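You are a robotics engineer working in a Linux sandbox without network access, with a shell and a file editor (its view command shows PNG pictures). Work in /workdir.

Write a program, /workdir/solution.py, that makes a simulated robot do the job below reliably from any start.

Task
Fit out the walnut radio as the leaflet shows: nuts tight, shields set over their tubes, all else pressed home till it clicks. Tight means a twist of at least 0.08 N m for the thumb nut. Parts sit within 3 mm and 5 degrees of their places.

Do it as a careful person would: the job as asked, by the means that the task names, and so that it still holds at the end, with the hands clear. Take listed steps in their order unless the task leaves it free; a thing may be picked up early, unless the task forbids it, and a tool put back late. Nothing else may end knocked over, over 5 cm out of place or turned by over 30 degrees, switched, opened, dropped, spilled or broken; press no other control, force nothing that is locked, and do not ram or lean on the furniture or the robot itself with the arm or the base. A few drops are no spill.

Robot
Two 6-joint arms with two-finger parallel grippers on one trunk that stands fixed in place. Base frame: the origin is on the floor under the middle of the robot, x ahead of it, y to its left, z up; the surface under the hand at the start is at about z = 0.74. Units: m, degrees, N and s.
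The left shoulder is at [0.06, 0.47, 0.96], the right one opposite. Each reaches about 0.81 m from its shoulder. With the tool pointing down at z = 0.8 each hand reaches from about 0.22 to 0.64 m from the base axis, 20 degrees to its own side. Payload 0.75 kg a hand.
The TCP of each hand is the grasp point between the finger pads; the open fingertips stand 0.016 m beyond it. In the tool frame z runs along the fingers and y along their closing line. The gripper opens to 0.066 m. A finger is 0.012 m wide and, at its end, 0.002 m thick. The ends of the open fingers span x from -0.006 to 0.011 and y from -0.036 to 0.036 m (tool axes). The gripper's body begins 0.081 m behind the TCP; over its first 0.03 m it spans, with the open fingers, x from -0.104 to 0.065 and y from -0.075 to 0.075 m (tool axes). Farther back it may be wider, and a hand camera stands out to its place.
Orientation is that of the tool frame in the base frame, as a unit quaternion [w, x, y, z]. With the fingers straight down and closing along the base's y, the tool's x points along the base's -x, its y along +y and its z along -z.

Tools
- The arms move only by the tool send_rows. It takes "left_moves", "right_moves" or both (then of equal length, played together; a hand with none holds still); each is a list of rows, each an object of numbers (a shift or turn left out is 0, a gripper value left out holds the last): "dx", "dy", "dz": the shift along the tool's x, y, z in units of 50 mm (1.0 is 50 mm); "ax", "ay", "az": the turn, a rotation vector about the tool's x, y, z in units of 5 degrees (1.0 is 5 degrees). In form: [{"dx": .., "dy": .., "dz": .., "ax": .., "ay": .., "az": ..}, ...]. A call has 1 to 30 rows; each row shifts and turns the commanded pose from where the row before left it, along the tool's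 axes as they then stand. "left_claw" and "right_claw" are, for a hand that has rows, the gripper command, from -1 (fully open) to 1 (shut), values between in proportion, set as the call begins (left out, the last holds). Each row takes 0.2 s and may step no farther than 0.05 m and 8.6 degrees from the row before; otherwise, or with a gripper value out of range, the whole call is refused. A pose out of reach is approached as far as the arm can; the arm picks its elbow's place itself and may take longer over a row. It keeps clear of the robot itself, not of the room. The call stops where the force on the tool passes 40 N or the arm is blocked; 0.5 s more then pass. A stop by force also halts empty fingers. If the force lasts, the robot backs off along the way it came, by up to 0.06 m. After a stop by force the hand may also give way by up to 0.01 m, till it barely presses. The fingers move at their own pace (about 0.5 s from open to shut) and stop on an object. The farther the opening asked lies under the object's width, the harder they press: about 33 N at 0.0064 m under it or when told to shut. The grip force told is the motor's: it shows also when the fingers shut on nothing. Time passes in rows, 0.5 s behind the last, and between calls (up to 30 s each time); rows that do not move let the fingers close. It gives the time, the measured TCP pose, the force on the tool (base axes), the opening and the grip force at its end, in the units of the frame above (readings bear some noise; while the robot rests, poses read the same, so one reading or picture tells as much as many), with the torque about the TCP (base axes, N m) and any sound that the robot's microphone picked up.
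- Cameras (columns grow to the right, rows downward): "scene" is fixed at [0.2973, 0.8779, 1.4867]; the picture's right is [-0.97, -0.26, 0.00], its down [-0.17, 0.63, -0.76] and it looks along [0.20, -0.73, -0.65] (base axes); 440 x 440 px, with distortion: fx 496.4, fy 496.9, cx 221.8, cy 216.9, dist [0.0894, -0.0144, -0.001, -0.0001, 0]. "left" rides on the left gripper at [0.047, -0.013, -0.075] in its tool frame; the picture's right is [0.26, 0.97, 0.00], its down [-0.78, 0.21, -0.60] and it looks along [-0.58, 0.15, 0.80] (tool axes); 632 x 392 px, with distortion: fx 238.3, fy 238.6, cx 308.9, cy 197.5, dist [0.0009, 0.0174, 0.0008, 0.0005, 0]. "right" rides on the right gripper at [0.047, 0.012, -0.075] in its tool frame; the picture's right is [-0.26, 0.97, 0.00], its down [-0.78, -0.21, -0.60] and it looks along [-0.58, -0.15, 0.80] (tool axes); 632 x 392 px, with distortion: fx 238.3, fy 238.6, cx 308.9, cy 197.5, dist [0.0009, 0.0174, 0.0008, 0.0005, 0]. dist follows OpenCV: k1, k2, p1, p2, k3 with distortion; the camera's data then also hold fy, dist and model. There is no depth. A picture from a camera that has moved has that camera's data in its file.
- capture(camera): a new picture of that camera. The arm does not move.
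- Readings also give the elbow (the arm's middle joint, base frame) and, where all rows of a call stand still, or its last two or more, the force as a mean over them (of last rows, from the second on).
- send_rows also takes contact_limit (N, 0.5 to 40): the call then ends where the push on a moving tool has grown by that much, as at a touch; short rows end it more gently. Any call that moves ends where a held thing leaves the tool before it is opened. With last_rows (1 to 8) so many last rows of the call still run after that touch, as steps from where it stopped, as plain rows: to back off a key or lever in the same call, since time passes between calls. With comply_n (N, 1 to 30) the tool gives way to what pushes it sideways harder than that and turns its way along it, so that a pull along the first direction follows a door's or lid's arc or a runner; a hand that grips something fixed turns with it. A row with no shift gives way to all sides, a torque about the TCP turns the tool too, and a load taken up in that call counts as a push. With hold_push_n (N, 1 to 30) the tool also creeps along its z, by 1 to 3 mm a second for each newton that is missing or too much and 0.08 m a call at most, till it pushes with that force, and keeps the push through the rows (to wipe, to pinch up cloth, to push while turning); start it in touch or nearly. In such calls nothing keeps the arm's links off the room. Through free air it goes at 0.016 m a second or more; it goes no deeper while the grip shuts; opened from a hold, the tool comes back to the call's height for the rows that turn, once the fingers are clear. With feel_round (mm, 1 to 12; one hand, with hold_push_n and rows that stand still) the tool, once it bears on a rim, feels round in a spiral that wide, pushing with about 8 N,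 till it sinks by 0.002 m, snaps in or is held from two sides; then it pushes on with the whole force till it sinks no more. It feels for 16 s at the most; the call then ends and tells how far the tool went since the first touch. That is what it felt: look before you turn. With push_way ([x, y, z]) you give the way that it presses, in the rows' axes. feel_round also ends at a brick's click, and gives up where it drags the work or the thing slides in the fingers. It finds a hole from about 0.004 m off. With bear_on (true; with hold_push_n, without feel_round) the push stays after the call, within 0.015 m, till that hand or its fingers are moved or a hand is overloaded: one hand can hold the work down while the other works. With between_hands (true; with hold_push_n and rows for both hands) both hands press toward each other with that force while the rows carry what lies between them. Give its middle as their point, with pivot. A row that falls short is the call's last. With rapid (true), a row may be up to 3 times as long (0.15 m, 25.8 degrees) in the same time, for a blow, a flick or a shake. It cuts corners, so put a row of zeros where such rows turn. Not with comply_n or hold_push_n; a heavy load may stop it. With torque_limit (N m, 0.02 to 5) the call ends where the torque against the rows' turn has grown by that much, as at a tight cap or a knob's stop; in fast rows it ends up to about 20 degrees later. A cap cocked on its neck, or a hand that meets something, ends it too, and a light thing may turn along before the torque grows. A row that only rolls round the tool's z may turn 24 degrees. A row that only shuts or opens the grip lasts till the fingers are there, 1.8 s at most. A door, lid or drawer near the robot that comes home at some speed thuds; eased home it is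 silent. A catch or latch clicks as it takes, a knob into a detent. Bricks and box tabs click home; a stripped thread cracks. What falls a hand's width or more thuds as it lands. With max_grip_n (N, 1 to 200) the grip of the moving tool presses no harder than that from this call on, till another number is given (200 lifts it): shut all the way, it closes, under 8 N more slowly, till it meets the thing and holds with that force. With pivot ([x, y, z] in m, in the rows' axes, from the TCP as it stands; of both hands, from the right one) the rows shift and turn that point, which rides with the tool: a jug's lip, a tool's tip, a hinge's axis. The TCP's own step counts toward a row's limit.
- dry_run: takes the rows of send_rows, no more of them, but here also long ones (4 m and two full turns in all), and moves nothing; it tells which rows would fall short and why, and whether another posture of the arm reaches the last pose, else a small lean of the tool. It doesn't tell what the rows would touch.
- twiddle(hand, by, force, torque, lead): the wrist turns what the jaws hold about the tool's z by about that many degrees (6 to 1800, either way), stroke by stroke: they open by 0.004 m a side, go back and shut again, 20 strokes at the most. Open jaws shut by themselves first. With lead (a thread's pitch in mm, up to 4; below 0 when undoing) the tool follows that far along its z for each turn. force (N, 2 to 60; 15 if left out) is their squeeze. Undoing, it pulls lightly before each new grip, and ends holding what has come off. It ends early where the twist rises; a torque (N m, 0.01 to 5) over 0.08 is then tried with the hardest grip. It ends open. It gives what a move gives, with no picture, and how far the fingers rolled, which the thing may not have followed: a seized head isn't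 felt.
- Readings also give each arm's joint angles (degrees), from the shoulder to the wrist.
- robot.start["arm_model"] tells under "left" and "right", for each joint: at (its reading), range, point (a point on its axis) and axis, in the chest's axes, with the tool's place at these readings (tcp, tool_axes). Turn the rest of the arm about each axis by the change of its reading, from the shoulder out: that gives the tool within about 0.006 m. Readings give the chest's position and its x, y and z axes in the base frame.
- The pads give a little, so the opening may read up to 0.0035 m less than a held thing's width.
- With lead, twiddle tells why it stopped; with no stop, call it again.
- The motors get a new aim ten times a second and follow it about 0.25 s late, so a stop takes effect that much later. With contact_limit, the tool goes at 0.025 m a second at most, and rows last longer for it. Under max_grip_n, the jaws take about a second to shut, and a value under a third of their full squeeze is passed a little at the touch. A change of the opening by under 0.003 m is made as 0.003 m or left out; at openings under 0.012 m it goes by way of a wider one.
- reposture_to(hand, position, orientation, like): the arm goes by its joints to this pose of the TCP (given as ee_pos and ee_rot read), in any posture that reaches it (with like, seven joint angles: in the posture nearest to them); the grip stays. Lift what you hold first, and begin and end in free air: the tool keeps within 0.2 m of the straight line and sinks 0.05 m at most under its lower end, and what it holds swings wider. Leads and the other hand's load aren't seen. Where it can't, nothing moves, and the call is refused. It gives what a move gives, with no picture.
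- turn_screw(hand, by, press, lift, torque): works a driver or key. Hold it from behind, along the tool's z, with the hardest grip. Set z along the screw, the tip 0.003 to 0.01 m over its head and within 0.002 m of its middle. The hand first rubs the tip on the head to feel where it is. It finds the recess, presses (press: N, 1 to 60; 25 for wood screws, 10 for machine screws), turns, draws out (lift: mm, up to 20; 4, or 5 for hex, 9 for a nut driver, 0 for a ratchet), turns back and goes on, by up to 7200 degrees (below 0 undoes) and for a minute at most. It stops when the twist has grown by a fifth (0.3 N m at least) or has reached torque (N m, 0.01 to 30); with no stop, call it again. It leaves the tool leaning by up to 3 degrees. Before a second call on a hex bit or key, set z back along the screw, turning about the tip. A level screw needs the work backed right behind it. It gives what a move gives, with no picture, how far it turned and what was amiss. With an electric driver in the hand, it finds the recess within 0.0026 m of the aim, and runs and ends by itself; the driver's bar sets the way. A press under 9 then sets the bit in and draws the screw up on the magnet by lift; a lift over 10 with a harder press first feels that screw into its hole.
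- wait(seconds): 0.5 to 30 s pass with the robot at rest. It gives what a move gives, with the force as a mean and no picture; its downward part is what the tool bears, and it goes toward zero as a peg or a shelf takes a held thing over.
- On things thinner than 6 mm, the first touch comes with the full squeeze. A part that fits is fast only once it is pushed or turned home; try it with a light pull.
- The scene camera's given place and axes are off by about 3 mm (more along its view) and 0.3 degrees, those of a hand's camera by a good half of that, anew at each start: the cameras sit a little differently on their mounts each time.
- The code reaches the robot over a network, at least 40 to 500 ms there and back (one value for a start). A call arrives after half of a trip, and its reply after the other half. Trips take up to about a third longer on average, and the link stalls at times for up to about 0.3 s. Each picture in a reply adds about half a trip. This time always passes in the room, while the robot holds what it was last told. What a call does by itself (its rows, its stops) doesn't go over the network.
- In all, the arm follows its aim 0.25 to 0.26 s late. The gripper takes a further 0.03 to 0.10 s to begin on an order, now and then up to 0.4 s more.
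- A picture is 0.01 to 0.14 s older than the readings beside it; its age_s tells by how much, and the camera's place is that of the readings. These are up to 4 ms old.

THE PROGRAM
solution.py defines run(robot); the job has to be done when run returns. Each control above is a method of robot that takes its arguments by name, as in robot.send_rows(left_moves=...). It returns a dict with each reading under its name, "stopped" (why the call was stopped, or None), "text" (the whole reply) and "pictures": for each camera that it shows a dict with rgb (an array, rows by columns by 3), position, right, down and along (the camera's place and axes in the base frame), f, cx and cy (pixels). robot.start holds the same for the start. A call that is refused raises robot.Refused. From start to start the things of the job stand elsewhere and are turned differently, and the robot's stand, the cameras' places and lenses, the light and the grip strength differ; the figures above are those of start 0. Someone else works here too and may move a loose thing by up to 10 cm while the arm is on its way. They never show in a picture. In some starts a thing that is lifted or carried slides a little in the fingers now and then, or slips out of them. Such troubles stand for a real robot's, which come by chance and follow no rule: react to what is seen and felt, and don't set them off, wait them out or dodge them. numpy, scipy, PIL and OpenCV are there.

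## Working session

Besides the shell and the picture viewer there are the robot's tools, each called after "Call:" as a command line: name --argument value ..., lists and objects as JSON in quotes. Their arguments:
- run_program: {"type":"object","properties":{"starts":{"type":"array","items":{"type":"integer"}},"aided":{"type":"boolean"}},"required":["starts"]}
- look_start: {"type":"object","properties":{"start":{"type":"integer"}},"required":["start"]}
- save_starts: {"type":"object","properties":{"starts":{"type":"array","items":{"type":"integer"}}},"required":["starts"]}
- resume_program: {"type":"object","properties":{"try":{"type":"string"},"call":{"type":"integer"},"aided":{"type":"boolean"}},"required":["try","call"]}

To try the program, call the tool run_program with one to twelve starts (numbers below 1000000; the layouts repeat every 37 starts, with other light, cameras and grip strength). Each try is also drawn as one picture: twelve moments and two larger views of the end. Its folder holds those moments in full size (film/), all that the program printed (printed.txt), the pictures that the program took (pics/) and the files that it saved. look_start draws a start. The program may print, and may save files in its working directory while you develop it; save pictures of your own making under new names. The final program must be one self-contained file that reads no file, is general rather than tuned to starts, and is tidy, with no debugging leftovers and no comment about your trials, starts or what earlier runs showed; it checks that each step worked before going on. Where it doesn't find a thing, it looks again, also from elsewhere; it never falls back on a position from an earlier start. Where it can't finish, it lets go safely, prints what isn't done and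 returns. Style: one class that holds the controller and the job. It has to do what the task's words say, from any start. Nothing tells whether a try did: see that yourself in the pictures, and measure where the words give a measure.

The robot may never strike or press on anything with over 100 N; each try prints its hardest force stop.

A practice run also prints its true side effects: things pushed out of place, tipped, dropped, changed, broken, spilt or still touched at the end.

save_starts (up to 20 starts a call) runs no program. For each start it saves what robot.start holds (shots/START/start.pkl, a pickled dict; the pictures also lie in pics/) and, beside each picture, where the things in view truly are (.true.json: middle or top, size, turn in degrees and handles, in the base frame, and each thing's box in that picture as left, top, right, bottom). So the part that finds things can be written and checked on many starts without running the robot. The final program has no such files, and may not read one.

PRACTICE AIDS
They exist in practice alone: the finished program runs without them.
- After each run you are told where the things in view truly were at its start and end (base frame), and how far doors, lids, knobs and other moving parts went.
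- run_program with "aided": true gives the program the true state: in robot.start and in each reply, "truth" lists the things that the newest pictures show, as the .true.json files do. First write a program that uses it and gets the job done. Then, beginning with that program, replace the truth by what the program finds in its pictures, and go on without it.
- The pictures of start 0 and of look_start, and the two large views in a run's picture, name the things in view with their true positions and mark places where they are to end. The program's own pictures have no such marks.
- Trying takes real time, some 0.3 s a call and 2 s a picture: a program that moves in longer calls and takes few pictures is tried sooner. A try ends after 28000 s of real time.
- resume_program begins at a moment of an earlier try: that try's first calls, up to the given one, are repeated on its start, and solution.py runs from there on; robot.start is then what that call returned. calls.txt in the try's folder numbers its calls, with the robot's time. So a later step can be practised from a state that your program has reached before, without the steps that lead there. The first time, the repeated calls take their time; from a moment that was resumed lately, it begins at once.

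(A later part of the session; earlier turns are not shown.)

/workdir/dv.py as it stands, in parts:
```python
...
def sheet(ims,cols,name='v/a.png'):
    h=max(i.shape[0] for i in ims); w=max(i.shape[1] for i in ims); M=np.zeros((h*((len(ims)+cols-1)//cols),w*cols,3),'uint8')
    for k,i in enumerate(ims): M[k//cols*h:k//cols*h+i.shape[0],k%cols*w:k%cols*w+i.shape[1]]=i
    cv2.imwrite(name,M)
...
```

Call:
run_program --starts '[20,21,22,23,24,25,26,27,28,29,30,31]'

```text
start 20: the program ran to its end; ended at 2044 s after 842 calls; force stops 0; side effects: none; picture: runs/045_start20/film.png
truly, at the start (base frame, m): walnut radio middle [0.562, 0.055, 0.78], turned -99.0 degrees; tube shield middle [0.61, 0.278, 0.79], turned -103.0 degrees; tube shield middle [0.668, 0.372, 0.79], turned -76.0 degrees; thumb nut middle [0.542, -0.277, 0.747], turned -86.0 degrees; thumb nut middle [0.577, -0.362, 0.747], turned -75.0 degrees; radio tube middle [0.439, 0.368, 0.791], turned -100.0 degrees; radio tube middle [0.508, 0.356, 0.791], turned -100.0 degrees; radio tube middle [0.426, 0.299, 0.791], turned -100.0 degrees; radio tube middle [0.495, 0.287, 0.791], turned -100.0 degrees; red coil middle [0.634, 0.483, 0.771], turned -105.0 degrees; green coil middle [0.406, 0.443, 0.771], turned -91.0 degrees; yellow coil middle [0.534, 0.488, 0.771], turned -65.0 degrees; tuning dial middle [0.448, -0.19, 0.752], turned -77.0 degrees; tuning dial middle [0.371, -0.272, 0.752], turned -85.0 degrees; small knob middle [0.561, -0.161, 0.752], turned -92.0 degrees; small knob middle [0.536, -0.22, 0.752], turned -66.0 degrees
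truly, at the end (base frame, m): walnut radio middle [0.562, 0.055, 0.78], turned -99.0 degrees; tube shield middle [0.645, 0.165, 0.85], turned -96.0 degrees; tube shield middle [0.637, 0.104, 0.85], turned -99.0 degrees; thumb nut middle [0.545, -0.031, 0.815], turned -112.0 degrees; thumb nut middle [0.538, -0.081, 0.815], turned -106.0 degrees; radio tube middle [0.618, -0.018, 0.845], turned -163.0 degrees; radio tube middle [0.627, 0.043, 0.845], turned -160.0 degrees; red coil middle [0.576, 0.146, 0.831], turned -138.0 degrees; green coil middle [0.567, 0.085, 0.831], turned -63.0 degrees; yellow coil middle [0.557, 0.023, 0.831], turned -64.0 degrees; tuning dial middle [0.503, 0.105, 0.813], turned -102.0 degrees; tuning dial middle [0.514, 0.179, 0.813], turned -29.0 degrees; small knob middle [0.49, 0.02, 0.813], turned -74.0 degrees; small knob middle [0.481, -0.044, 0.813], turned -49.0 degrees; horn driver middle [0.609, -0.078, 0.823], turned -92.0 degrees; horn middle [0.569, -0.072, 0.922], turned -99.0 degrees
dial: it isn't where it was seen

start 21: the program ran to its end; ended at 2292 s after 958 calls; force stops 0; side effects: none; picture: runs/045_start21/film.png
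truly, at the start (base frame, m): walnut radio middle [0.554, 0.035, 0.78], turned -92.0 degrees; tube shield middle [0.724, 0.264, 0.79], turned -64.0 degrees; tube shield middle [0.648, 0.374, 0.79], turned -98.0 degrees; thumb nut middle [0.522, -0.278, 0.747], turned -85.0 degrees; thumb nut middle [0.437, -0.339, 0.747], turned -83.0 degrees; radio tube middle [0.465, 0.345, 0.791], turned -82.0 degrees; radio tube middle [0.534, 0.355, 0.791], turned -82.0 degrees; radio tube middle [0.475, 0.275, 0.791], turned -82.0 degrees; radio tube middle [0.544, 0.285, 0.791], turned -82.0 degrees; red coil middle [0.729, 0.437, 0.771], turned -61.0 degrees; green coil middle [0.463, 0.479, 0.771], turned -115.0 degrees; yellow coil middle [0.555, 0.481, 0.771], turned -89.0 degrees; tuning dial middle [0.366, -0.156, 0.752], turned -109.0 degrees; tuning dial middle [0.384, -0.26, 0.752], turned -70.0 degrees; small knob middle [0.487, -0.207, 0.752], turned -86.0 degrees; small knob middle [0.531, -0.218, 0.752], turned -89.0 degrees
truly, at the end (base frame, m): walnut radio middle [0.531, 0.021, 0.78], turned -84.0 degrees; tube shield middle [0.591, 0.086, 0.85], turned -119.0 degrees; tube shield middle [0.585, 0.148, 0.85], turned -113.0 degrees; thumb nut middle [0.535, -0.067, 0.815], turned -27.0 degrees; thumb nut middle [0.54, -0.117, 0.815], turned -41.0 degrees; radio tube middle [0.603, -0.037, 0.845], turned -43.0 degrees; radio tube middle [0.597, 0.025, 0.845], turned -133.0 degrees; red coil middle [0.522, 0.112, 0.831], turned -85.0 degrees; green coil middle [0.528, 0.051, 0.831], turned -103.0 degrees; yellow coil middle [0.534, -0.011, 0.831], turned -82.0 degrees; tuning dial middle [0.454, 0.129, 0.813], turned -105.0 degrees; tuning dial middle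 [0.461, 0.054, 0.813], turned -3.0 degrees; small knob middle [0.487, -0.207, 0.752], turned -86.0 degrees; small knob middle [0.531, -0.218, 0.752], turned -89.0 degrees; horn driver middle [0.62, -0.175, 0.763], turned -90.0 degrees; horn middle [0.628, -0.312, 0.84], turned -7.0 degrees
dial: something is in the way
dial: stopped in row 11 (right hand): the held thing left the tool; the commanded pose is now the measured one
dial: it isn't to be seen, or lies where it can't be righted
dial: it isn't to be seen, or lies where it can't be righted
dial: it isn't to be seen, or lies where it can't be righted
dial: it isn't to be seen, or lies where it can't be righted
dial: it isn't to be seen, or lies where it can't be righted
Stopped, as the dial can't be fitted. Not fitted: dial, knob, knob, driver, horn

start 22: the program ran to its end; ended at 1964 s after 841 calls; force stops 0; side effects: none; picture: runs/045_start22/film.png
truly, at the start (base frame, m): walnut radio middle [0.522, 0.066, 0.78], turned -89.0 degrees; tube shield middle [0.651, 0.28, 0.79], turned -93.0 degrees; tube shield middle [0.599, 0.36, 0.79], turned -88.0 degrees; thumb nut middle [0.558, -0.279, 0.747], turned -123.0 degrees; thumb nut middle [0.423, -0.367, 0.747], turned -66.0 degrees; radio tube middle [0.421, 0.359, 0.791], turned -96.0 degrees; radio tube middle [0.491, 0.351, 0.791], turned -96.0 degrees; radio tube middle [0.413, 0.29, 0.791], turned -96.0 degrees; radio tube middle [0.483, 0.282, 0.791], turned -96.0 degrees; red coil middle [0.693, 0.385, 0.771], turned -120.0 degrees; green coil middle [0.397, 0.449, 0.771], turned -104.0 degrees; yellow coil middle [0.517, 0.488, 0.771], turned -86.0 degrees; tuning dial middle [0.428, -0.195, 0.752], turned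 -98.0 degrees; tuning dial middle [0.492, -0.306, 0.752], turned -121.0 degrees; small knob middle [0.534, -0.169, 0.752], turned -74.0 degrees; small knob middle [0.552, -0.23, 0.752], turned -103.0 degrees
truly, at the end (base frame, m): walnut radio middle [0.525, 0.066, 0.78], turned -88.0 degrees; tube shield middle [0.589, 0.128, 0.85], turned -123.0 degrees; tube shield middle [0.586, 0.191, 0.85], turned -120.0 degrees; thumb nut middle [0.524, -0.022, 0.815], turned -113.0 degrees; thumb nut middle [0.526, -0.072, 0.815], turned -13.0 degrees; radio tube middle [0.593, 0.005, 0.845], turned -76.0 degrees; radio tube middle [0.591, 0.067, 0.845], turned -139.0 degrees; red coil middle [0.521, 0.158, 0.831], turned -147.0 degrees; green coil middle [0.523, 0.096, 0.831], turned -94.0 degrees; yellow coil middle [0.526, 0.034, 0.831], turned -101.0 degrees; tuning dial middle [0.457, 0.103, 0.813], turned -34.0 degrees; tuning dial middle [0.454, 0.178, 0.813], turned -57.0 degrees; small knob middle [0.463, -0.047, 0.813], turned -104.0 degrees; small knob middle [0.461, 0.018, 0.813], turned -79.0 degrees; horn driver middle [0.595, -0.057, 0.823], turned -61.0 degrees; horn middle [0.556, -0.058, 0.921], turned -89.0 degrees
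knob: it isn't where it was seen

start 23: the program ran to its end; ended at 1969 s after 821 calls; force stops 0; side effects: none; picture: runs/045_start23/film.png
truly, at the start (base frame, m): walnut radio middle [0.499, 0.057, 0.78], turned -99.0 degrees; tube shield middle [0.624, 0.276, 0.79], turned -93.0 degrees; tube shield middle [0.628, 0.371, 0.79], turned -88.0 degrees; thumb nut middle [0.619, -0.161, 0.747], turned -83.0 degrees; thumb nut middle [0.539, -0.287, 0.747], turned -113.0 degrees; radio tube middle [0.478, 0.372, 0.791], turned -111.0 degrees; radio tube middle [0.543, 0.348, 0.791], turned -111.0 degrees; radio tube middle [0.453, 0.307, 0.791], turned -111.0 degrees; radio tube middle [0.519, 0.282, 0.791], turned -111.0 degrees; red coil middle [0.692, 0.364, 0.771], turned -69.0 degrees; green coil middle [0.344, 0.355, 0.771], turned -68.0 degrees; yellow coil middle [0.552, 0.482, 0.771], turned -74.0 degrees; tuning dial middle [0.381, -0.173, 0.752], turned -93.0 degrees; tuning dial middle [0.451, -0.302, 0.752], turned -91.0 degrees; small knob middle [0.534, -0.178, 0.752], turned -104.0 degrees; small knob middle [0.461, -0.158, 0.752], turned -95.0 degrees
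truly, at the end (base frame, m): walnut radio middle [0.498, 0.056, 0.78], turned -99.0 degrees; tube shield middle [0.573, 0.105, 0.85], turned -124.0 degrees; tube shield middle [0.583, 0.166, 0.85], turned -138.0 degrees; thumb nut middle [0.473, -0.08, 0.815], turned -100.0 degrees; thumb nut middle [0.481, -0.031, 0.815], turned -101.0 degrees; radio tube middle [0.554, -0.017, 0.845], turned -177.0 degrees; radio tube middle [0.563, 0.044, 0.845], turned -159.0 degrees; red coil middle [0.512, 0.147, 0.831], turned -95.0 degrees; green coil middle [0.503, 0.085, 0.831], turned -73.0 degrees; yellow coil middle [0.493, 0.024, 0.831], turned -137.0 degrees; tuning dial middle [0.45, 0.179, 0.813], turned -66.0 degrees; tuning dial middle [0.439, 0.105, 0.813], turned -102.0 degrees; small knob middle [0.426, 0.021, 0.813], turned -83.0 degrees; small knob middle [0.416, -0.043, 0.813], turned -83.0 degrees; horn driver middle [0.544, -0.077, 0.823], turned -64.0 degrees; horn middle [0.505, -0.071, 0.921], turned -100.0 degrees
red coil: it isn't to be seen, or lies where it can't be righted

start 24: the program ran to its end; ended at 1959 s after 750 calls; force stops 0; side effects: none; picture: runs/045_start24/film.png
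truly, at the start (base frame, m): walnut radio middle [0.51, 0.035, 0.78], turned -91.0 degrees; tube shield middle [0.612, 0.25, 0.79], turned -103.0 degrees; tube shield middle [0.576, 0.332, 0.79], turned -77.0 degrees; thumb nut middle [0.589, -0.306, 0.747], turned -89.0 degrees; thumb nut middle [0.624, -0.364, 0.747], turned -81.0 degrees; radio tube middle [0.428, 0.346, 0.791], turned -120.0 degrees; radio tube middle [0.488, 0.311, 0.791], turned -120.0 degrees; radio tube middle [0.393, 0.286, 0.791], turned -120.0 degrees; radio tube middle [0.453, 0.251, 0.791], turned -120.0 degrees; red coil middle [0.639, 0.425, 0.771], turned -67.0 degrees; green coil middle [0.428, 0.442, 0.771], turned -63.0 degrees; yellow coil middle [0.512, 0.448, 0.771], turned -61.0 degrees; tuning dial middle [0.387, -0.194, 0.752], turned -104.0 degrees; tuning dial middle [0.484, -0.291, 0.752], turned -112.0 degrees; small knob middle [0.508, -0.172, 0.752], turned -94.0 degrees; small knob middle [0.559, -0.227, 0.752], turned -77.0 degrees
truly, at the end (base frame, m): walnut radio middle [0.512, 0.035, 0.78], turned -90.0 degrees; tube shield middle [0.578, 0.094, 0.85], turned -132.0 degrees; tube shield middle [0.58, 0.156, 0.85], turned -107.0 degrees; thumb nut middle [0.508, -0.053, 0.815], turned -93.0 degrees; thumb nut middle [0.508, -0.103, 0.815], turned -45.0 degrees; radio tube middle [0.578, -0.029, 0.845], turned -99.0 degrees; radio tube middle [0.578, 0.033, 0.845], turned -94.0 degrees; red coil middle [0.512, 0.127, 0.831], turned -85.0 degrees; green coil middle [0.512, 0.065, 0.831], turned -110.0 degrees; yellow coil middle [0.512, 0.003, 0.831], turned -58.0 degrees; tuning dial middle [0.446, 0.075, 0.813], turned -135.0 degrees; tuning dial middle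 [0.446, 0.15, 0.813], turned -115.0 degrees; small knob middle [0.446, -0.075, 0.813], turned -111.0 degrees; small knob middle [0.446, -0.01, 0.813], turned -53.0 degrees; horn driver middle [0.578, -0.09, 0.823], turned -108.0 degrees; horn middle [0.538, -0.089, 0.921], turned -91.0 degrees

start 25: the program ran to its end; ended at 1981 s after 785 calls; force stops 0; side effects: none; picture: runs/045_start25/film.png
truly, at the start (base frame, m): walnut radio middle [0.56, 0.048, 0.78], turned -101.0 degrees; tube shield middle [0.684, 0.274, 0.79], turned -103.0 degrees; tube shield middle [0.634, 0.402, 0.79], turned -118.0 degrees; thumb nut middle [0.542, -0.287, 0.747], turned -79.0 degrees; thumb nut middle [0.492, -0.369, 0.747], turned -118.0 degrees; radio tube middle [0.449, 0.371, 0.791], turned -114.0 degrees; radio tube middle [0.512, 0.343, 0.791], turned -114.0 degrees; radio tube middle [0.42, 0.308, 0.791], turned -114.0 degrees; radio tube middle [0.483, 0.279, 0.791], turned -114.0 degrees; red coil middle [0.716, 0.349, 0.771], turned -73.0 degrees; green coil middle [0.376, 0.449, 0.771], turned -110.0 degrees; yellow coil middle [0.542, 0.487, 0.771], turned -126.0 degrees; tuning dial middle [0.411, -0.202, 0.752], turned -96.0 degrees; tuning dial middle [0.478, -0.296, 0.752], turned -97.0 degrees; small knob middle [0.526, -0.169, 0.752], turned -91.0 degrees; small knob middle [0.609, -0.201, 0.752], turned -87.0 degrees
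truly, at the end (base frame, m): walnut radio middle [0.562, 0.048, 0.78], turned -101.0 degrees; tube shield middle [0.638, 0.094, 0.85], turned -178.0 degrees; tube shield middle [0.649, 0.155, 0.85], turned 176.0 degrees; radio tube middle [0.615, -0.027, 0.845], turned -177.0 degrees; radio tube middle [0.626, 0.034, 0.845], turned -173.0 degrees; red coil middle [0.579, 0.139, 0.831], turned -95.0 degrees; green coil middle [0.567, 0.078, 0.831], turned 155.0 degrees; yellow coil middle [0.556, 0.017, 0.831], turned 145.0 degrees; tuning dial middle [0.518, 0.173, 0.813], turned -31.0 degrees; small knob middle [0.477, -0.048, 0.813], turned -78.0 degrees; horn driver middle [0.604, -0.087, 0.823], turned -96.0 degrees; horn middle [0.564, -0.081, 0.922], turned -99.0 degrees; tube block middle [0.465, 0.326, 0.748], turned -115.0 degrees

start 26: the program ran to its end; ended at 2013 s after 832 calls; force stops 0; side effects: none; picture: runs/045_start26/film.png
truly, at the start (base frame, m): walnut radio middle [0.554, 0.053, 0.78], turned -83.0 degrees; tube shield middle [0.637, 0.28, 0.79], turned -96.0 degrees; tube shield middle [0.666, 0.387, 0.79], turned -110.0 degrees; thumb nut middle [0.587, -0.313, 0.747], turned -112.0 degrees; thumb nut middle [0.523, -0.279, 0.747], turned -74.0 degrees; radio tube middle [0.422, 0.343, 0.791], turned -82.0 degrees; radio tube middle [0.491, 0.354, 0.791], turned -82.0 degrees; radio tube middle [0.432, 0.274, 0.791], turned -82.0 degrees; radio tube middle [0.501, 0.284, 0.791], turned -82.0 degrees; red coil middle [0.531, 0.42, 0.771], turned -111.0 degrees; green coil middle [0.356, 0.313, 0.771], turned -79.0 degrees; yellow coil middle [0.461, 0.486, 0.771], turned -72.0 degrees; tuning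 dial middle [0.358, -0.168, 0.752], turned -109.0 degrees; tuning dial middle [0.461, -0.19, 0.752], turned -103.0 degrees; small knob middle [0.552, -0.173, 0.752], turned -87.0 degrees; small knob middle [0.578, -0.247, 0.752], turned -83.0 degrees
truly, at the end (base frame, m): walnut radio middle [0.557, 0.053, 0.78], turned -82.0 degrees; tube shield middle [0.605, 0.183, 0.85], turned -121.0 degrees; tube shield middle [0.614, 0.121, 0.85], turned -165.0 degrees; thumb nut middle [0.565, -0.035, 0.815], turned -116.0 degrees; thumb nut middle [0.572, -0.084, 0.815], turned -87.0 degrees; radio tube middle [0.631, -0.001, 0.845], turned -139.0 degrees; radio tube middle [0.622, 0.06, 0.845], turned -140.0 degrees; red coil middle [0.544, 0.144, 0.831], turned -120.0 degrees; green coil middle [0.552, 0.083, 0.831], turned -120.0 degrees; yellow coil middle [0.561, 0.021, 0.831], turned -162.0 degrees; tuning dial middle [0.475, 0.158, 0.813], turned -36.0 degrees; tuning dial middle [0.486, 0.083, 0.813], turned -144.0 degrees; small knob middle [0.498, -0.001, 0.813], turned -57.0 degrees; small knob middle [0.507, -0.065, 0.813], turned -68.0 degrees; horn driver middle [0.639, -0.061, 0.823], turned -109.0 degrees; horn middle [0.6, -0.066, 0.922], turned -84.0 degrees
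dial: it isn't where it was seen

start 27: the program ran to its end; ended at 1980 s after 754 calls; force stops 0; side effects: none; picture: runs/045_start27/film.png
truly, at the start (base frame, m): walnut radio middle [0.524, 0.063, 0.78], turned -88.0 degrees; tube shield middle [0.641, 0.289, 0.79], turned -98.0 degrees; tube shield middle [0.597, 0.364, 0.79], turned -65.0 degrees; thumb nut middle [0.519, -0.289, 0.747], turned -66.0 degrees; thumb nut middle [0.487, -0.379, 0.747], turned -108.0 degrees; radio tube middle [0.41, 0.364, 0.791], turned -83.0 degrees; radio tube middle [0.48, 0.372, 0.791], turned -83.0 degrees; radio tube middle [0.418, 0.294, 0.791], turned -83.0 degrees; radio tube middle [0.488, 0.302, 0.791], turned -83.0 degrees; red coil middle [0.679, 0.459, 0.771], turned -114.0 degrees; green coil middle [0.376, 0.467, 0.771], turned -80.0 degrees; yellow coil middle [0.489, 0.478, 0.771], turned -121.0 degrees; tuning dial middle [0.329, -0.058, 0.752], turned -127.0 degrees; tuning dial middle [0.427, -0.272, 0.752], turned -74.0 degrees; small knob middle [0.454, -0.16, 0.752], turned -126.0 degrees; small knob middle [0.521, -0.171, 0.752], turned -117.0 degrees
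truly, at the end (base frame, m): walnut radio middle [0.525, 0.063, 0.78], turned -87.0 degrees; tube shield middle [0.59, 0.125, 0.85], turned -129.0 degrees; tube shield middle [0.587, 0.187, 0.85], turned -97.0 degrees; thumb nut middle [0.525, -0.025, 0.815], turned 7.0 degrees; thumb nut middle [0.527, -0.075, 0.815], turned -83.0 degrees; radio tube middle [0.594, 0.002, 0.845], turned -143.0 degrees; radio tube middle [0.591, 0.064, 0.845], turned -144.0 degrees; red coil middle [0.521, 0.155, 0.831], turned -133.0 degrees; green coil middle [0.524, 0.093, 0.831], turned -148.0 degrees; yellow coil middle [0.527, 0.031, 0.831], turned 149.0 degrees; tuning dial middle [0.454, 0.175, 0.813], turned -100.0 degrees; tuning dial middle [0.458, 0.1, 0.813], turned 13.0 degrees; small knob middle [0.464, -0.05, 0.813], turned -115.0 degrees; small knob middle [0.461, 0.015, 0.813], turned -99.0 degrees; horn driver middle [0.597, -0.059, 0.823], turned -40.0 degrees; horn middle [0.557, -0.061, 0.922], turned -88.0 degrees

start 28: the program ran to its end; ended at 1882 s after 808 calls; force stops 0; side effects: none; picture: runs/045_start28/film.png
truly, at the start (base frame, m): walnut radio middle [0.543, 0.048, 0.78], turned -86.0 degrees; tube shield middle [0.653, 0.287, 0.79], turned -78.0 degrees; tube shield middle [0.672, 0.369, 0.79], turned -84.0 degrees; thumb nut middle [0.641, -0.162, 0.747], turned -104.0 degrees; thumb nut middle [0.488, -0.352, 0.747], turned -56.0 degrees; radio tube middle [0.45, 0.342, 0.791], turned -87.0 degrees; radio tube middle [0.52, 0.346, 0.791], turned -87.0 degrees; radio tube middle [0.454, 0.272, 0.791], turned -87.0 degrees; radio tube middle [0.524, 0.276, 0.791], turned -87.0 degrees; red coil middle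 [0.736, 0.413, 0.771], turned -84.0 degrees; green coil middle [0.37, 0.389, 0.771], turned -104.0 degrees; yellow coil middle [0.516, 0.421, 0.771], turned -114.0 degrees; tuning dial middle [0.376, -0.131, 0.752], turned -83.0 degrees; tuning dial middle [0.467, -0.202, 0.752], turned -121.0 degrees; small knob middle [0.574, -0.159, 0.752], turned -92.0 degrees; small knob middle [0.47, -0.271, 0.752], turned -99.0 degrees
truly, at the end (base frame, m): walnut radio middle [0.547, 0.048, 0.78], turned -84.0 degrees; tube shield middle [0.607, 0.115, 0.85], turned -108.0 degrees; tube shield middle [0.601, 0.176, 0.85], turned -119.0 degrees; thumb nut middle [0.551, -0.04, 0.815], turned -88.0 degrees; thumb nut middle [0.556, -0.089, 0.815], turned -70.0 degrees; radio tube middle [0.618, -0.009, 0.845], turned -145.0 degrees; radio tube middle [0.612, 0.053, 0.845], turned -147.0 degrees; red coil middle [0.538, 0.14, 0.831], turned -99.0 degrees; yellow coil middle [0.55, 0.017, 0.831], turned 164.0 degrees; tuning dial middle [0.47, 0.156, 0.813], turned -28.0 degrees; small knob middle [0.492, -0.067, 0.813], turned -81.0 degrees; horn driver middle [0.624, -0.07, 0.823], turned -140.0 degrees; horn middle [0.585, -0.073, 0.922], turned -85.0 degrees; tube block middle [0.485, 0.309, 0.748], turned -87.0 degrees

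start 29: the program ran to its end; ended at 1887 s after 740 calls; force stops 0; side effects: none; picture: runs/045_start29/film.png
truly, at the start (base frame, m): walnut radio middle [0.496, 0.053, 0.78], turned -88.0 degrees; tube shield middle [0.617, 0.264, 0.79], turned -94.0 degrees; tube shield middle [0.648, 0.39, 0.79], turned -98.0 degrees; thumb nut middle [0.577, -0.229, 0.747], turned -83.0 degrees; thumb nut middle [0.49, -0.379, 0.747], turned -112.0 degrees; radio tube middle [0.392, 0.349, 0.791], turned -68.0 degrees; radio tube middle [0.457, 0.375, 0.791], turned -68.0 degrees; radio tube middle [0.417, 0.284, 0.791], turned -68.0 degrees; radio tube middle [0.483, 0.31, 0.791], turned -68.0 degrees; red coil middle [0.562, 0.37, 0.771], turned -99.0 degrees; green coil middle [0.471, 0.454, 0.771], turned -55.0 degrees; yellow coil middle [0.546, 0.463, 0.771], turned -114.0 degrees; tuning dial middle [0.375, -0.189, 0.752], turned -95.0 degrees; tuning dial middle [0.453, -0.247, 0.752], turned -95.0 degrees; small knob middle [0.529, -0.15, 0.752], turned -87.0 degrees; small knob middle [0.482, -0.177, 0.752], turned -98.0 degrees
truly, at the end (base frame, m): walnut radio middle [0.498, 0.053, 0.78], turned -87.0 degrees; tube shield middle [0.559, 0.178, 0.85], turned -119.0 degrees; tube shield middle [0.56, 0.117, 0.85], turned -140.0 degrees; thumb nut middle [0.498, -0.035, 0.815], turned -64.0 degrees; thumb nut middle [0.5, -0.085, 0.815], turned -68.0 degrees; radio tube middle [0.567, -0.008, 0.845], turned -129.0 degrees; radio tube middle [0.564, 0.054, 0.845], turned -118.0 degrees; red coil middle [0.493, 0.145, 0.831], turned -109.0 degrees; green coil middle [0.496, 0.083, 0.831], turned -93.0 degrees; yellow coil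 middle [0.499, 0.021, 0.831], turned -159.0 degrees; tuning dial middle [0.43, 0.09, 0.813], turned -141.0 degrees; tuning dial middle [0.426, 0.165, 0.813], turned -109.0 degrees; small knob middle [0.437, -0.06, 0.813], turned -119.0 degrees; horn driver middle [0.57, -0.068, 0.823], turned -83.0 degrees; horn middle [0.53, -0.071, 0.922], turned -86.0 degrees; tube block middle [0.437, 0.33, 0.748], turned -68.0 degrees

start 30: the program ran to its end; ended at 2046 s after 865 calls; force stops 0; side effects: none; picture: runs/045_start30/film.png
truly, at the start (base frame, m): walnut radio middle [0.477, 0.052, 0.78], turned -95.0 degrees; tube shield middle [0.625, 0.275, 0.79], turned -90.0 degrees; tube shield middle [0.659, 0.361, 0.79], turned -57.0 degrees; thumb nut middle [0.56, -0.295, 0.747], turned -94.0 degrees; thumb nut middle [0.613, -0.353, 0.747], turned -92.0 degrees; radio tube middle [0.377, 0.375, 0.791], turned -112.0 degrees; radio tube middle [0.442, 0.348, 0.791], turned -112.0 degrees; radio tube middle [0.35, 0.31, 0.791], turned -112.0 degrees; radio tube middle [0.415, 0.283, 0.791], turned -112.0 degrees; red coil middle [0.529, 0.376, 0.771], turned -72.0 degrees; green coil middle [0.444, 0.475, 0.771], turned -86.0 degrees; yellow coil middle [0.554, 0.314, 0.771], turned -118.0 degrees; tuning dial middle [0.392, -0.192, 0.752], turned -97.0 degrees; tuning dial middle [0.468, -0.254, 0.752], turned -101.0 degrees; small knob middle [0.457, -0.187, 0.752], turned -101.0 degrees; small knob middle [0.541, -0.234, 0.752], turned -103.0 degrees
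truly, at the end (base frame, m): walnut radio middle [0.477, 0.052, 0.78], turned -94.0 degrees; tube shield middle [0.553, 0.167, 0.85], turned -118.0 degrees; tube shield middle [0.548, 0.106, 0.85], turned -99.0 degrees; thumb nut middle [0.462, -0.085, 0.815], turned -68.0 degrees; thumb nut middle [0.466, -0.036, 0.815], turned -66.0 degrees; radio tube middle [0.538, -0.017, 0.845], turned -175.0 degrees; radio tube middle [0.543, 0.045, 0.845], turned -156.0 degrees; yellow coil middle [0.475, 0.02, 0.831], turned -142.0 degrees; tuning dial middle [0.414, 0.097, 0.813], turned -124.0 degrees; small knob middle [0.408, 0.012, 0.813], turned -82.0 degrees; small knob middle [0.403, -0.053, 0.813], turned -139.0 degrees; horn driver middle [0.533, -0.078, 0.823], turned -98.0 degrees; horn middle [0.494, -0.074, 0.922], turned -96.0 degrees; tube block middle [0.394, 0.33, 0.748], turned -112.0 degrees
yellow coil: it isn't where it was seen
knob: it won't go into its place

start 31: the program ran to its end; ended at 1925 s after 760 calls; force stops 0; side effects: none; picture: runs/045_start31/film.png
truly, at the start (base frame, m): walnut radio middle [0.491, 0.055, 0.78], turned -95.0 degrees; tube shield middle [0.585, 0.292, 0.79], turned -104.0 degrees; tube shield middle [0.66, 0.372, 0.79], turned -78.0 degrees; thumb nut middle [0.474, -0.329, 0.747], turned -74.0 degrees; thumb nut middle [0.565, -0.362, 0.747], turned -122.0 degrees; radio tube middle [0.347, 0.341, 0.791], turned -89.0 degrees; radio tube middle [0.417, 0.342, 0.791], turned -89.0 degrees; radio tube middle [0.348, 0.271, 0.791], turned -89.0 degrees; radio tube middle [0.418, 0.272, 0.791], turned -89.0 degrees; red coil middle [0.525, 0.494, 0.771], turned -100.0 degrees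; green coil middle [0.407, 0.429, 0.771], turned -76.0 degrees; yellow coil middle [0.503, 0.422, 0.771], turned -126.0 degrees; tuning dial middle [0.356, -0.17, 0.752], turned -108.0 degrees; tuning dial middle [0.473, -0.233, 0.752], turned -71.0 degrees; small knob middle [0.655, -0.146, 0.752], turned -68.0 degrees; small knob middle [0.547, -0.182, 0.752], turned -82.0 degrees
truly, at the end (base frame, m): walnut radio middle [0.49, 0.054, 0.78], turned -95.0 degrees; tube shield middle [0.567, 0.169, 0.85], turned -130.0 degrees; tube shield middle [0.562, 0.109, 0.85], turned -120.0 degrees; thumb nut middle [0.474, -0.083, 0.815], turned -63.0 degrees; thumb nut middle [0.478, -0.034, 0.815], turned -88.0 degrees; radio tube middle [0.556, 0.046, 0.845], turned -156.0 degrees; radio tube middle [0.55, -0.016, 0.845], turned -150.0 degrees; red coil middle [0.498, 0.145, 0.831], turned -155.0 degrees; green coil middle [0.493, 0.084, 0.831], turned -97.0 degrees; yellow coil middle [0.487, 0.022, 0.831], turned -166.0 degrees; tuning dial middle [0.434, 0.174, 0.813], turned -101.0 degrees; small knob middle [0.415, -0.05, 0.813], turned -18.0 degrees; horn driver middle [0.545, -0.077, 0.823], turned -89.0 degrees; horn middle [0.505, -0.072, 0.922], turned -97.0 degrees; tube block middle [0.381, 0.307, 0.748], turned -89.0 degrees
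```

```bash
cd /workdir && ls runs/045_start21 runs/045_start21/pics | head -30; ls runs/045_start21/pics | wc -l; cat runs/045_start21/printed.txt | head -5; grep -n -i "left the tool\|stopped" runs/045_start21/calls.txt | head; sed -n '700,712p' runs/045_start21/calls.txt | cut -c1-200
```

```text
runs/045_start21:
calls.txt
film
film.png
pics
printed.txt
solution.py

runs/045_start21/pics:
000_left.json
000_left.png
000_right.json
000_right.png
000_scene.json
000_scene.png
007_left.json
007_left.png
010_left.json
010_left.png
012_left.json
012_left.png
015_left.json
015_left.png
017_left.json
017_left.png
020_left.json
020_left.png
024_right.json
024_right.png
026_right.json
652
dial: something is in the way
dial: stopped in row 11 (right hand): the held thing left the tool; the commanded pose is now the measured one
dial: it isn't to be seen, or lies where it can't be righted
dial: it isn't to be seen, or lies where it can't be righted
dial: it isn't to be seen, or lies where it can't be righted
700 1691.0 s capture
701 1694.4 s send_rows
702 1694.5 s capture
703 1697.9 s send_rows
704 1698.0 s capture
705 1700.8 s send_rows
706 1700.8 s capture
707 1703.7 s send_rows
708 1703.7 s capture
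709 1707.3 s send_rows
710 1707.4 s capture
711 1713.0 s send_rows
712 1713.1 s capture
```

View /workdir/runs/045_start21/film.png

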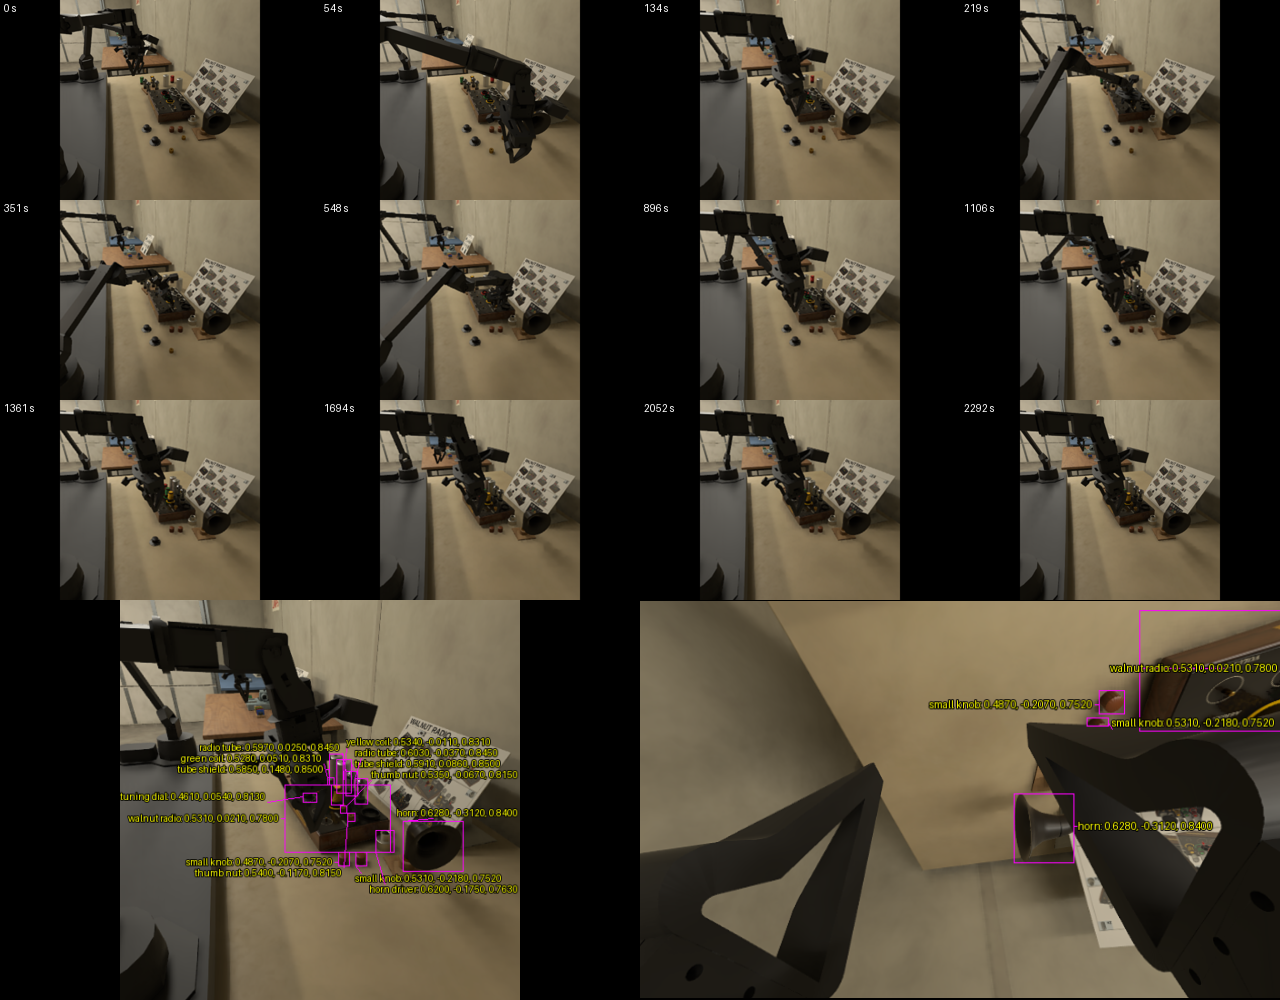

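```bash
cd /workdir && awk '$1>=615 && $1<=690 {printf "%s:%s:%s ", $1,$2,substr($4,1,4)}' runs/045_start21/calls.txt; echo; ls runs/045_start21/pics | grep png | awk -F_ '$1>=615 && $1<=690' | tr '\n' ' '
```

```text
615:1475.7:send 616:1475.7:capt 617:1478.5:send 618:1478.6:capt 619:1481.4:send 620:1481.5:capt 621:1485.1:send 622:1485.2:capt 623:1489.8:send 624:1492.6:send 625:1492.6:capt 626:1495.8:send 627:1495.9:capt 628:1499.3:send 629:1499.4:capt 630:1502.2:send 631:1502.3:capt 632:1505.1:send 633:1505.2:capt 634:1508.8:send 635:1508.9:capt 636:1544.4:send 637:1544.5:capt 638:1547.3:send 639:1547.4:capt 640:1550.6:send 641:1550.7:capt 642:1553.9:send 643:1554.0:capt 644:1557.6:send 645:1557.6:capt 646:1562.1:send 647:1566.5:send 648:1566.5:capt 649:1569.3:send 650:1569.4:capt 651:1572.6:send 652:1572.7:capt 653:1575.9:send 654:1576.0:capt 655:1579.6:send 656:1579.6:capt 657:1609.7:capt 658:1612.9:repo 659:1616.7:send 660:1616.8:capt 661:1622.5:send 662:1622.5:capt 663:1625.6:send 664:1625.6:capt 665:1628.8:send 666:1628.9:capt 667:1632.1:send 668:1632.2:capt 669:1635.0:send 670:1635.0:capt 671:1638.6:send 672:1638.7:capt 673:1642.9:send 674:1646.5:send 675:1646.5:capt 676:1649.6:send 677:1649.6:capt 678:1652.8:send 679:1652.9:capt 680:1656.1:send 681:1656.2:capt 682:1659.0:send 683:1659.0:capt 684:1662.7:send 685:1662.7:capt 686:1667.0:send 687:1667.0:capt 688:1670.4:send 689:1670.5:capt 690:1673.9:send 
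616_right.png 618_right.png 623_right.png 626_right.png 628_right.png 630_right.png 641_right.png 643_right.png 645_right.png 647_right.png 650_right.png 652_right.png 654_right.png 657_left.png 659_left.png 661_left.png 663_left.png 665_left.png 667_left.png 669_left.png 671_left.png 673_left.png 675_left.png 677_left.png 679_left.png 682_right.png 684_right.png 686_right.png 688_right.png 690_right.png 
```

```bash
cd /workdir && awk '$1>=535 && $1<=612 {printf "%s:%.0f:%s ", $1,$2,substr($4,1,4)}' runs/045_start21/calls.txt; echo; ls runs/045_start21/pics | grep png | awk -F_ '$1>=520 && $1<=615' | tr '\n' ' '; cat runs/045_start21/pics/616_right.json | head -c 600
```

```text
535:1318:send 536:1319:send 537:1322:send 538:1322:capt 539:1328:send 540:1328:capt 541:1330:send 542:1330:capt 543:1332:send 544:1332:capt 545:1334:send 546:1336:send 547:1340:send 548:1341:send 549:1341:capt 550:1343:send 551:1344:send 552:1346:send 553:1347:send 554:1349:send 555:1351:send 556:1351:capt 557:1360:send 558:1361:repo 559:1366:send 560:1366:capt 561:1368:send 562:1368:capt 563:1370:send 564:1372:send 565:1373:send 566:1376:send 567:1376:capt 568:1383:send 569:1384:send 570:1384:capt 571:1386:send 572:1386:capt 573:1388:send 574:1388:capt 575:1392:send 576:1394:send 577:1397:send 578:1399:send 579:1401:send 580:1402:repo 581:1414:send 582:1414:repo 583:1415:repo 584:1418:send 585:1418:capt 586:1424:send 587:1424:capt 588:1428:send 589:1428:capt 590:1431:send 591:1431:capt 592:1434:send 593:1434:capt 594:1437:send 595:1437:capt 596:1441:send 597:1441:capt 598:1445:send 599:1448:send 600:1448:capt 601:1452:send 602:1452:capt 603:1455:send 604:1455:capt 605:1458:send 606:1458:capt 607:1461:send 608:1461:capt 609:1465:send 610:1465:capt 611:1469:send 612:1469:capt 
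522_left.png 525_left.png 527_left.png 532_left.png 536_left.png 538_left.png 540_left.png 545_left.png 552_left.png 555_left.png 557_left.png 562_left.png 564_left.png 566_left.png 568_left.png 576_left.png 583_left.png 586_left.png 588_left.png 593_left.png 595_left.png 597_left.png 599_left.png 604_left.png 611_left.png {"position": [0.3011, -0.2294, 0.8291], "right": [0.4161, 0.8954, 0.1589], "down": [0.241, -0.2771, 0.9301], "along": [0.8768, -0.3487, -0.331], "f": 238.3, "cx": 308.9, "cy": 197.5, "fy": 238.6, "dist": [0.0009, 0.0174, 0.0008, 0.0005, 0], "model": "radial", "age_s": 0.025}
```

```bash
cd /workdir && python3 - <<'E'
import cv2,numpy as np
from dv import sheet
ims=[]
for k in (618,623,626,628,630,641):
    im=cv2.imread(f'runs/045_start21/pics/{k}_right.png')[::-1,::-1]; im=((im/255.)**.7*255).astype('uint8'); im=cv2.resize(im,None,fx=1.2,fy=1.2); cv2.putText(im,str(k),(5,20),0,.7,(0,255,255),2); ims.append(im)
sheet(ims,2)
E
```

```text
(no output)
```

View /workdir/v/a.png

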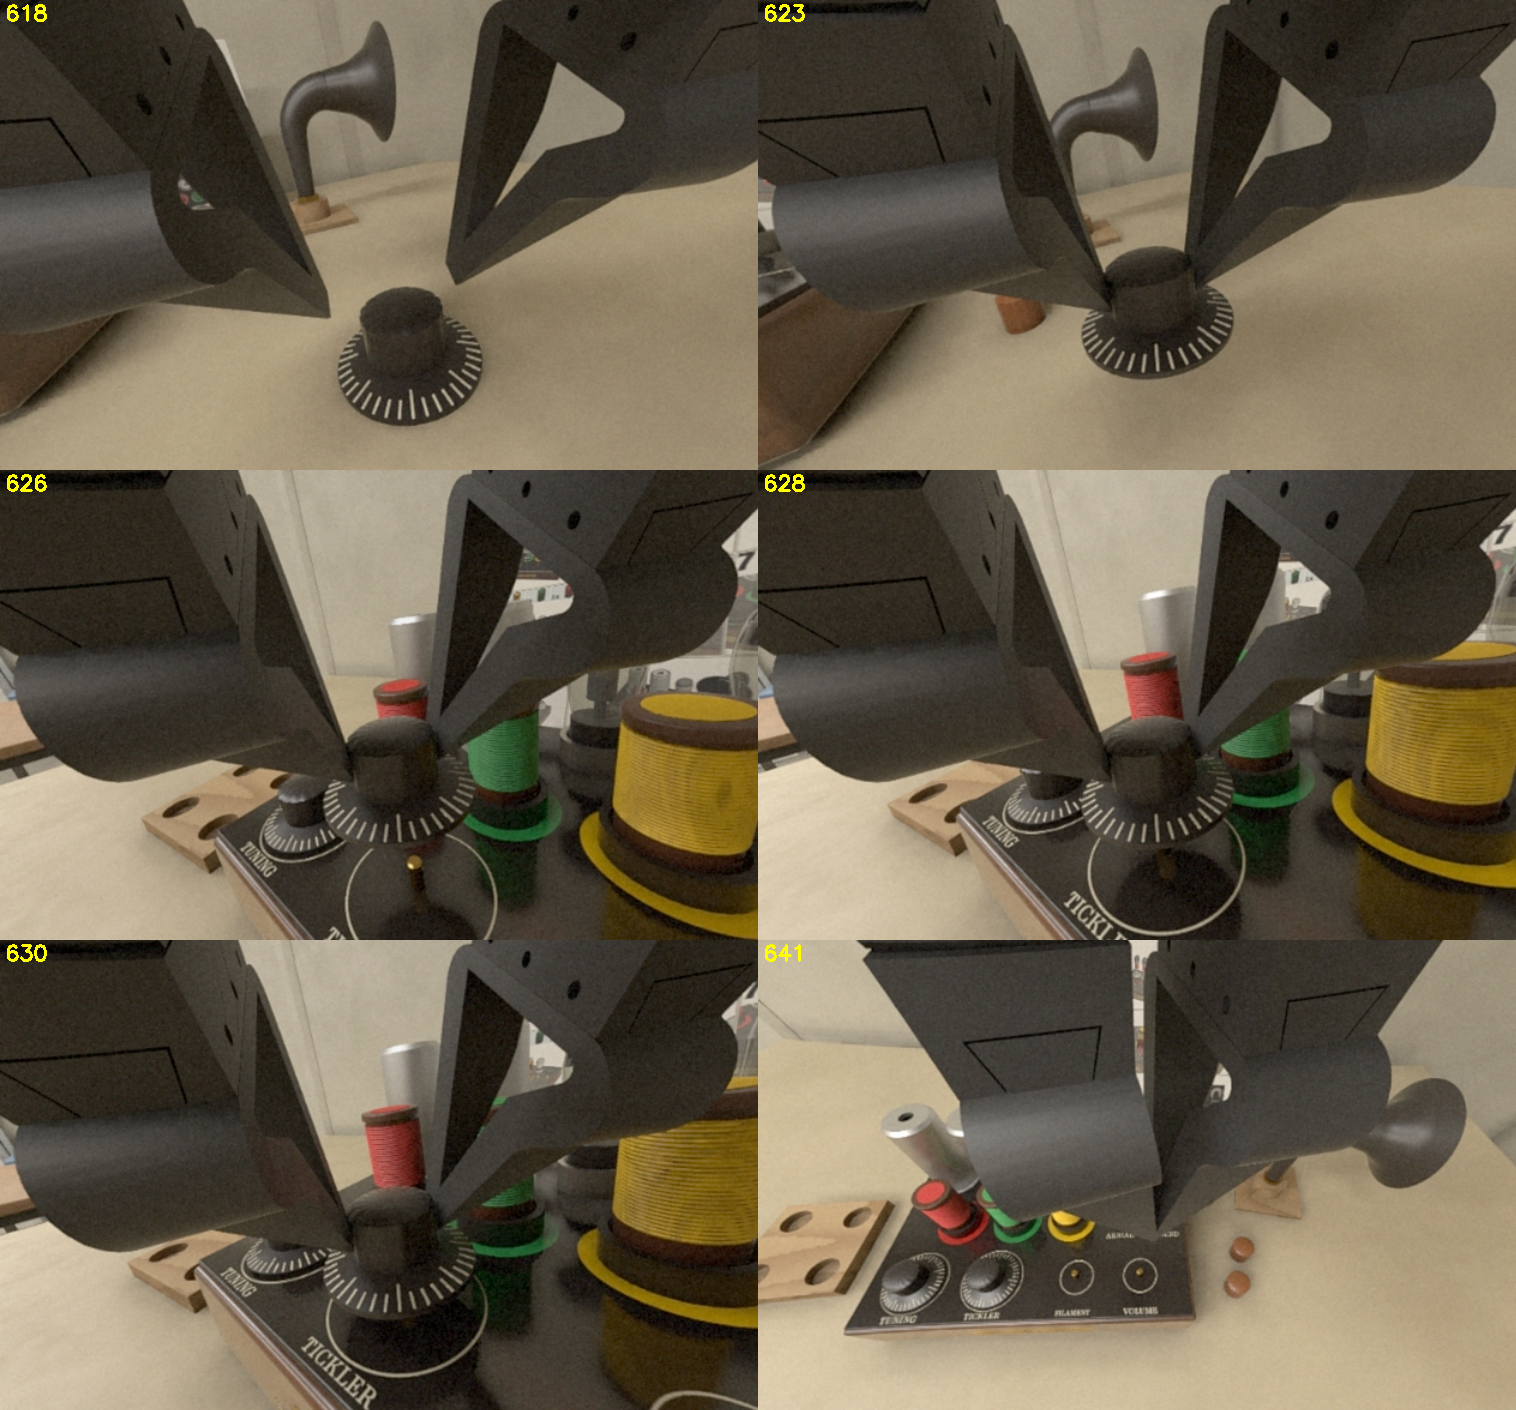

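```bash
cd /workdir && cat > exp/probe.py <<'E'
import numpy as np, cv2
def run(robot):
    s = robot.start
    print({k: v for k, v in s.items() if k.startswith('right') or k in ('heard', 'stopped', 't')})
    for cam in ('right', 'scene', 'left'):
        r = robot.capture(camera=cam); cv2.imwrite(cam + '.png', r['pictures'][cam]['rgb'][..., ::-1])
        t = r.get('truth') or []
        if isinstance(t, dict): t = t.get('things', sum([v if isinstance(v, list) else v.get('things', []) for v in t.values()], []))
        if cam == 'right': print([(x['name'], x['centre'], x.get('tilt')) for x in t if 'dial' in x['name'] or 'walnut' in x['name'] or 'yellow' in x['name']])
E
cp exp/probe.py solution.py; cat runs/045_start21/pics/630_right.json
```

```text
{"position": [0.4286, 0.0148, 0.8781], "right": [-0.6296, 0.7579, 0.1712], "down": [0.3424, 0.0728, 0.9367], "along": [0.6974, 0.6484, -0.3053], "f": 238.3, "cx": 308.9, "cy": 197.5, "fy": 238.6, "dist": [0.0009, 0.0174, 0.0008, 0.0005, 0], "model": "radial", "age_s": 0.035}
```

Call:
resume_program --try "045_start21" --call 575 --aided true

```text
start 21: the program ran to its end; ended at 1392 s after 3 calls; force stops 0; side effects: wireless dial1 is still touched; picture: runs/046_start21/film.png
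truly, at the start (base frame, m): walnut radio middle [0.554, 0.035, 0.78], turned -92.0 degrees; tube shield middle [0.724, 0.264, 0.79], turned -64.0 degrees; tube shield middle [0.648, 0.374, 0.79], turned -98.0 degrees; thumb nut middle [0.522, -0.278, 0.747], turned -85.0 degrees; thumb nut middle [0.437, -0.339, 0.747], turned -83.0 degrees; radio tube middle [0.465, 0.345, 0.791], turned -82.0 degrees; radio tube middle [0.534, 0.355, 0.791], turned -82.0 degrees; radio tube middle [0.475, 0.275, 0.791], turned -82.0 degrees; radio tube middle [0.544, 0.285, 0.791], turned -82.0 degrees; red coil middle [0.729, 0.437, 0.771], turned -61.0 degrees; green coil middle [0.463, 0.479, 0.771], turned -115.0 degrees; yellow coil middle [0.555, 0.481, 0.771], turned -89.0 degrees; tuning dial middle [0.366, -0.156, 0.752], turned -109.0 degrees; tuning dial middle [0.384, -0.26, 0.752], turned -70.0 degrees; small knob middle [0.487, -0.207, 0.752], turned -86.0 degrees; small knob middle [0.531, -0.218, 0.752], turned -89.0 degrees
truly, at the end (base frame, m): walnut radio middle [0.556, 0.035, 0.78], turned -92.0 degrees; tube shield middle [0.624, 0.092, 0.85], turned -125.0 degrees; tube shield middle [0.626, 0.154, 0.85], turned -118.0 degrees; thumb nut middle [0.549, -0.053, 0.815], turned -35.0 degrees; thumb nut middle [0.548, -0.103, 0.815], turned -48.0 degrees; radio tube middle [0.62, -0.031, 0.845], turned -50.0 degrees; radio tube middle [0.622, 0.031, 0.845], turned -140.0 degrees; red coil middle [0.558, 0.127, 0.831], turned -93.0 degrees; green coil middle [0.557, 0.065, 0.831], turned -110.0 degrees; yellow coil middle [0.555, 0.003, 0.831], turned -89.0 degrees; tuning dial middle [0.493, 0.152, 0.813], turned -112.0 degrees; tuning dial middle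 [0.492, 0.077, 0.814], turned -7.0 degrees; small knob middle [0.487, -0.207, 0.752], turned -86.0 degrees; small knob middle [0.531, -0.218, 0.752], turned -89.0 degrees; horn driver middle [0.62, -0.175, 0.763], turned -90.0 degrees; horn middle [0.628, -0.312, 0.84], turned -7.0 degrees
{'stopped': None, 't': 1391.9, 'right_ee_pos': [0.4909, 0.0707, 0.828], 'right_ee_rot': [0.345, -0.391, 0.831, 0.193], 'right_ft_force': [-6.6, -8.9, 10.6], 'right_wrist_torque': [-0.2, 0.04, -0.01], 'right_gripper_width': 0.0286, 'right_finger_force': 30.3, 'right_joint angles': [50.6, 53.0, 0.0, 62.2, 8.7, 18.6, -6.9], 'right_elbow': [0.2351, -0.2571, 1.0928], "right joints allow a turn about the tool's z of": [180.0, -170.0]}
[('walnut radio', [0.556, 0.035, 0.78], 0), ('yellow coil', [0.555, 0.003, 0.831], 0), ('tuning dial', [0.493, 0.152, 0.813], 0), ('tuning dial', [0.492, 0.077, 0.814], 2)]
```

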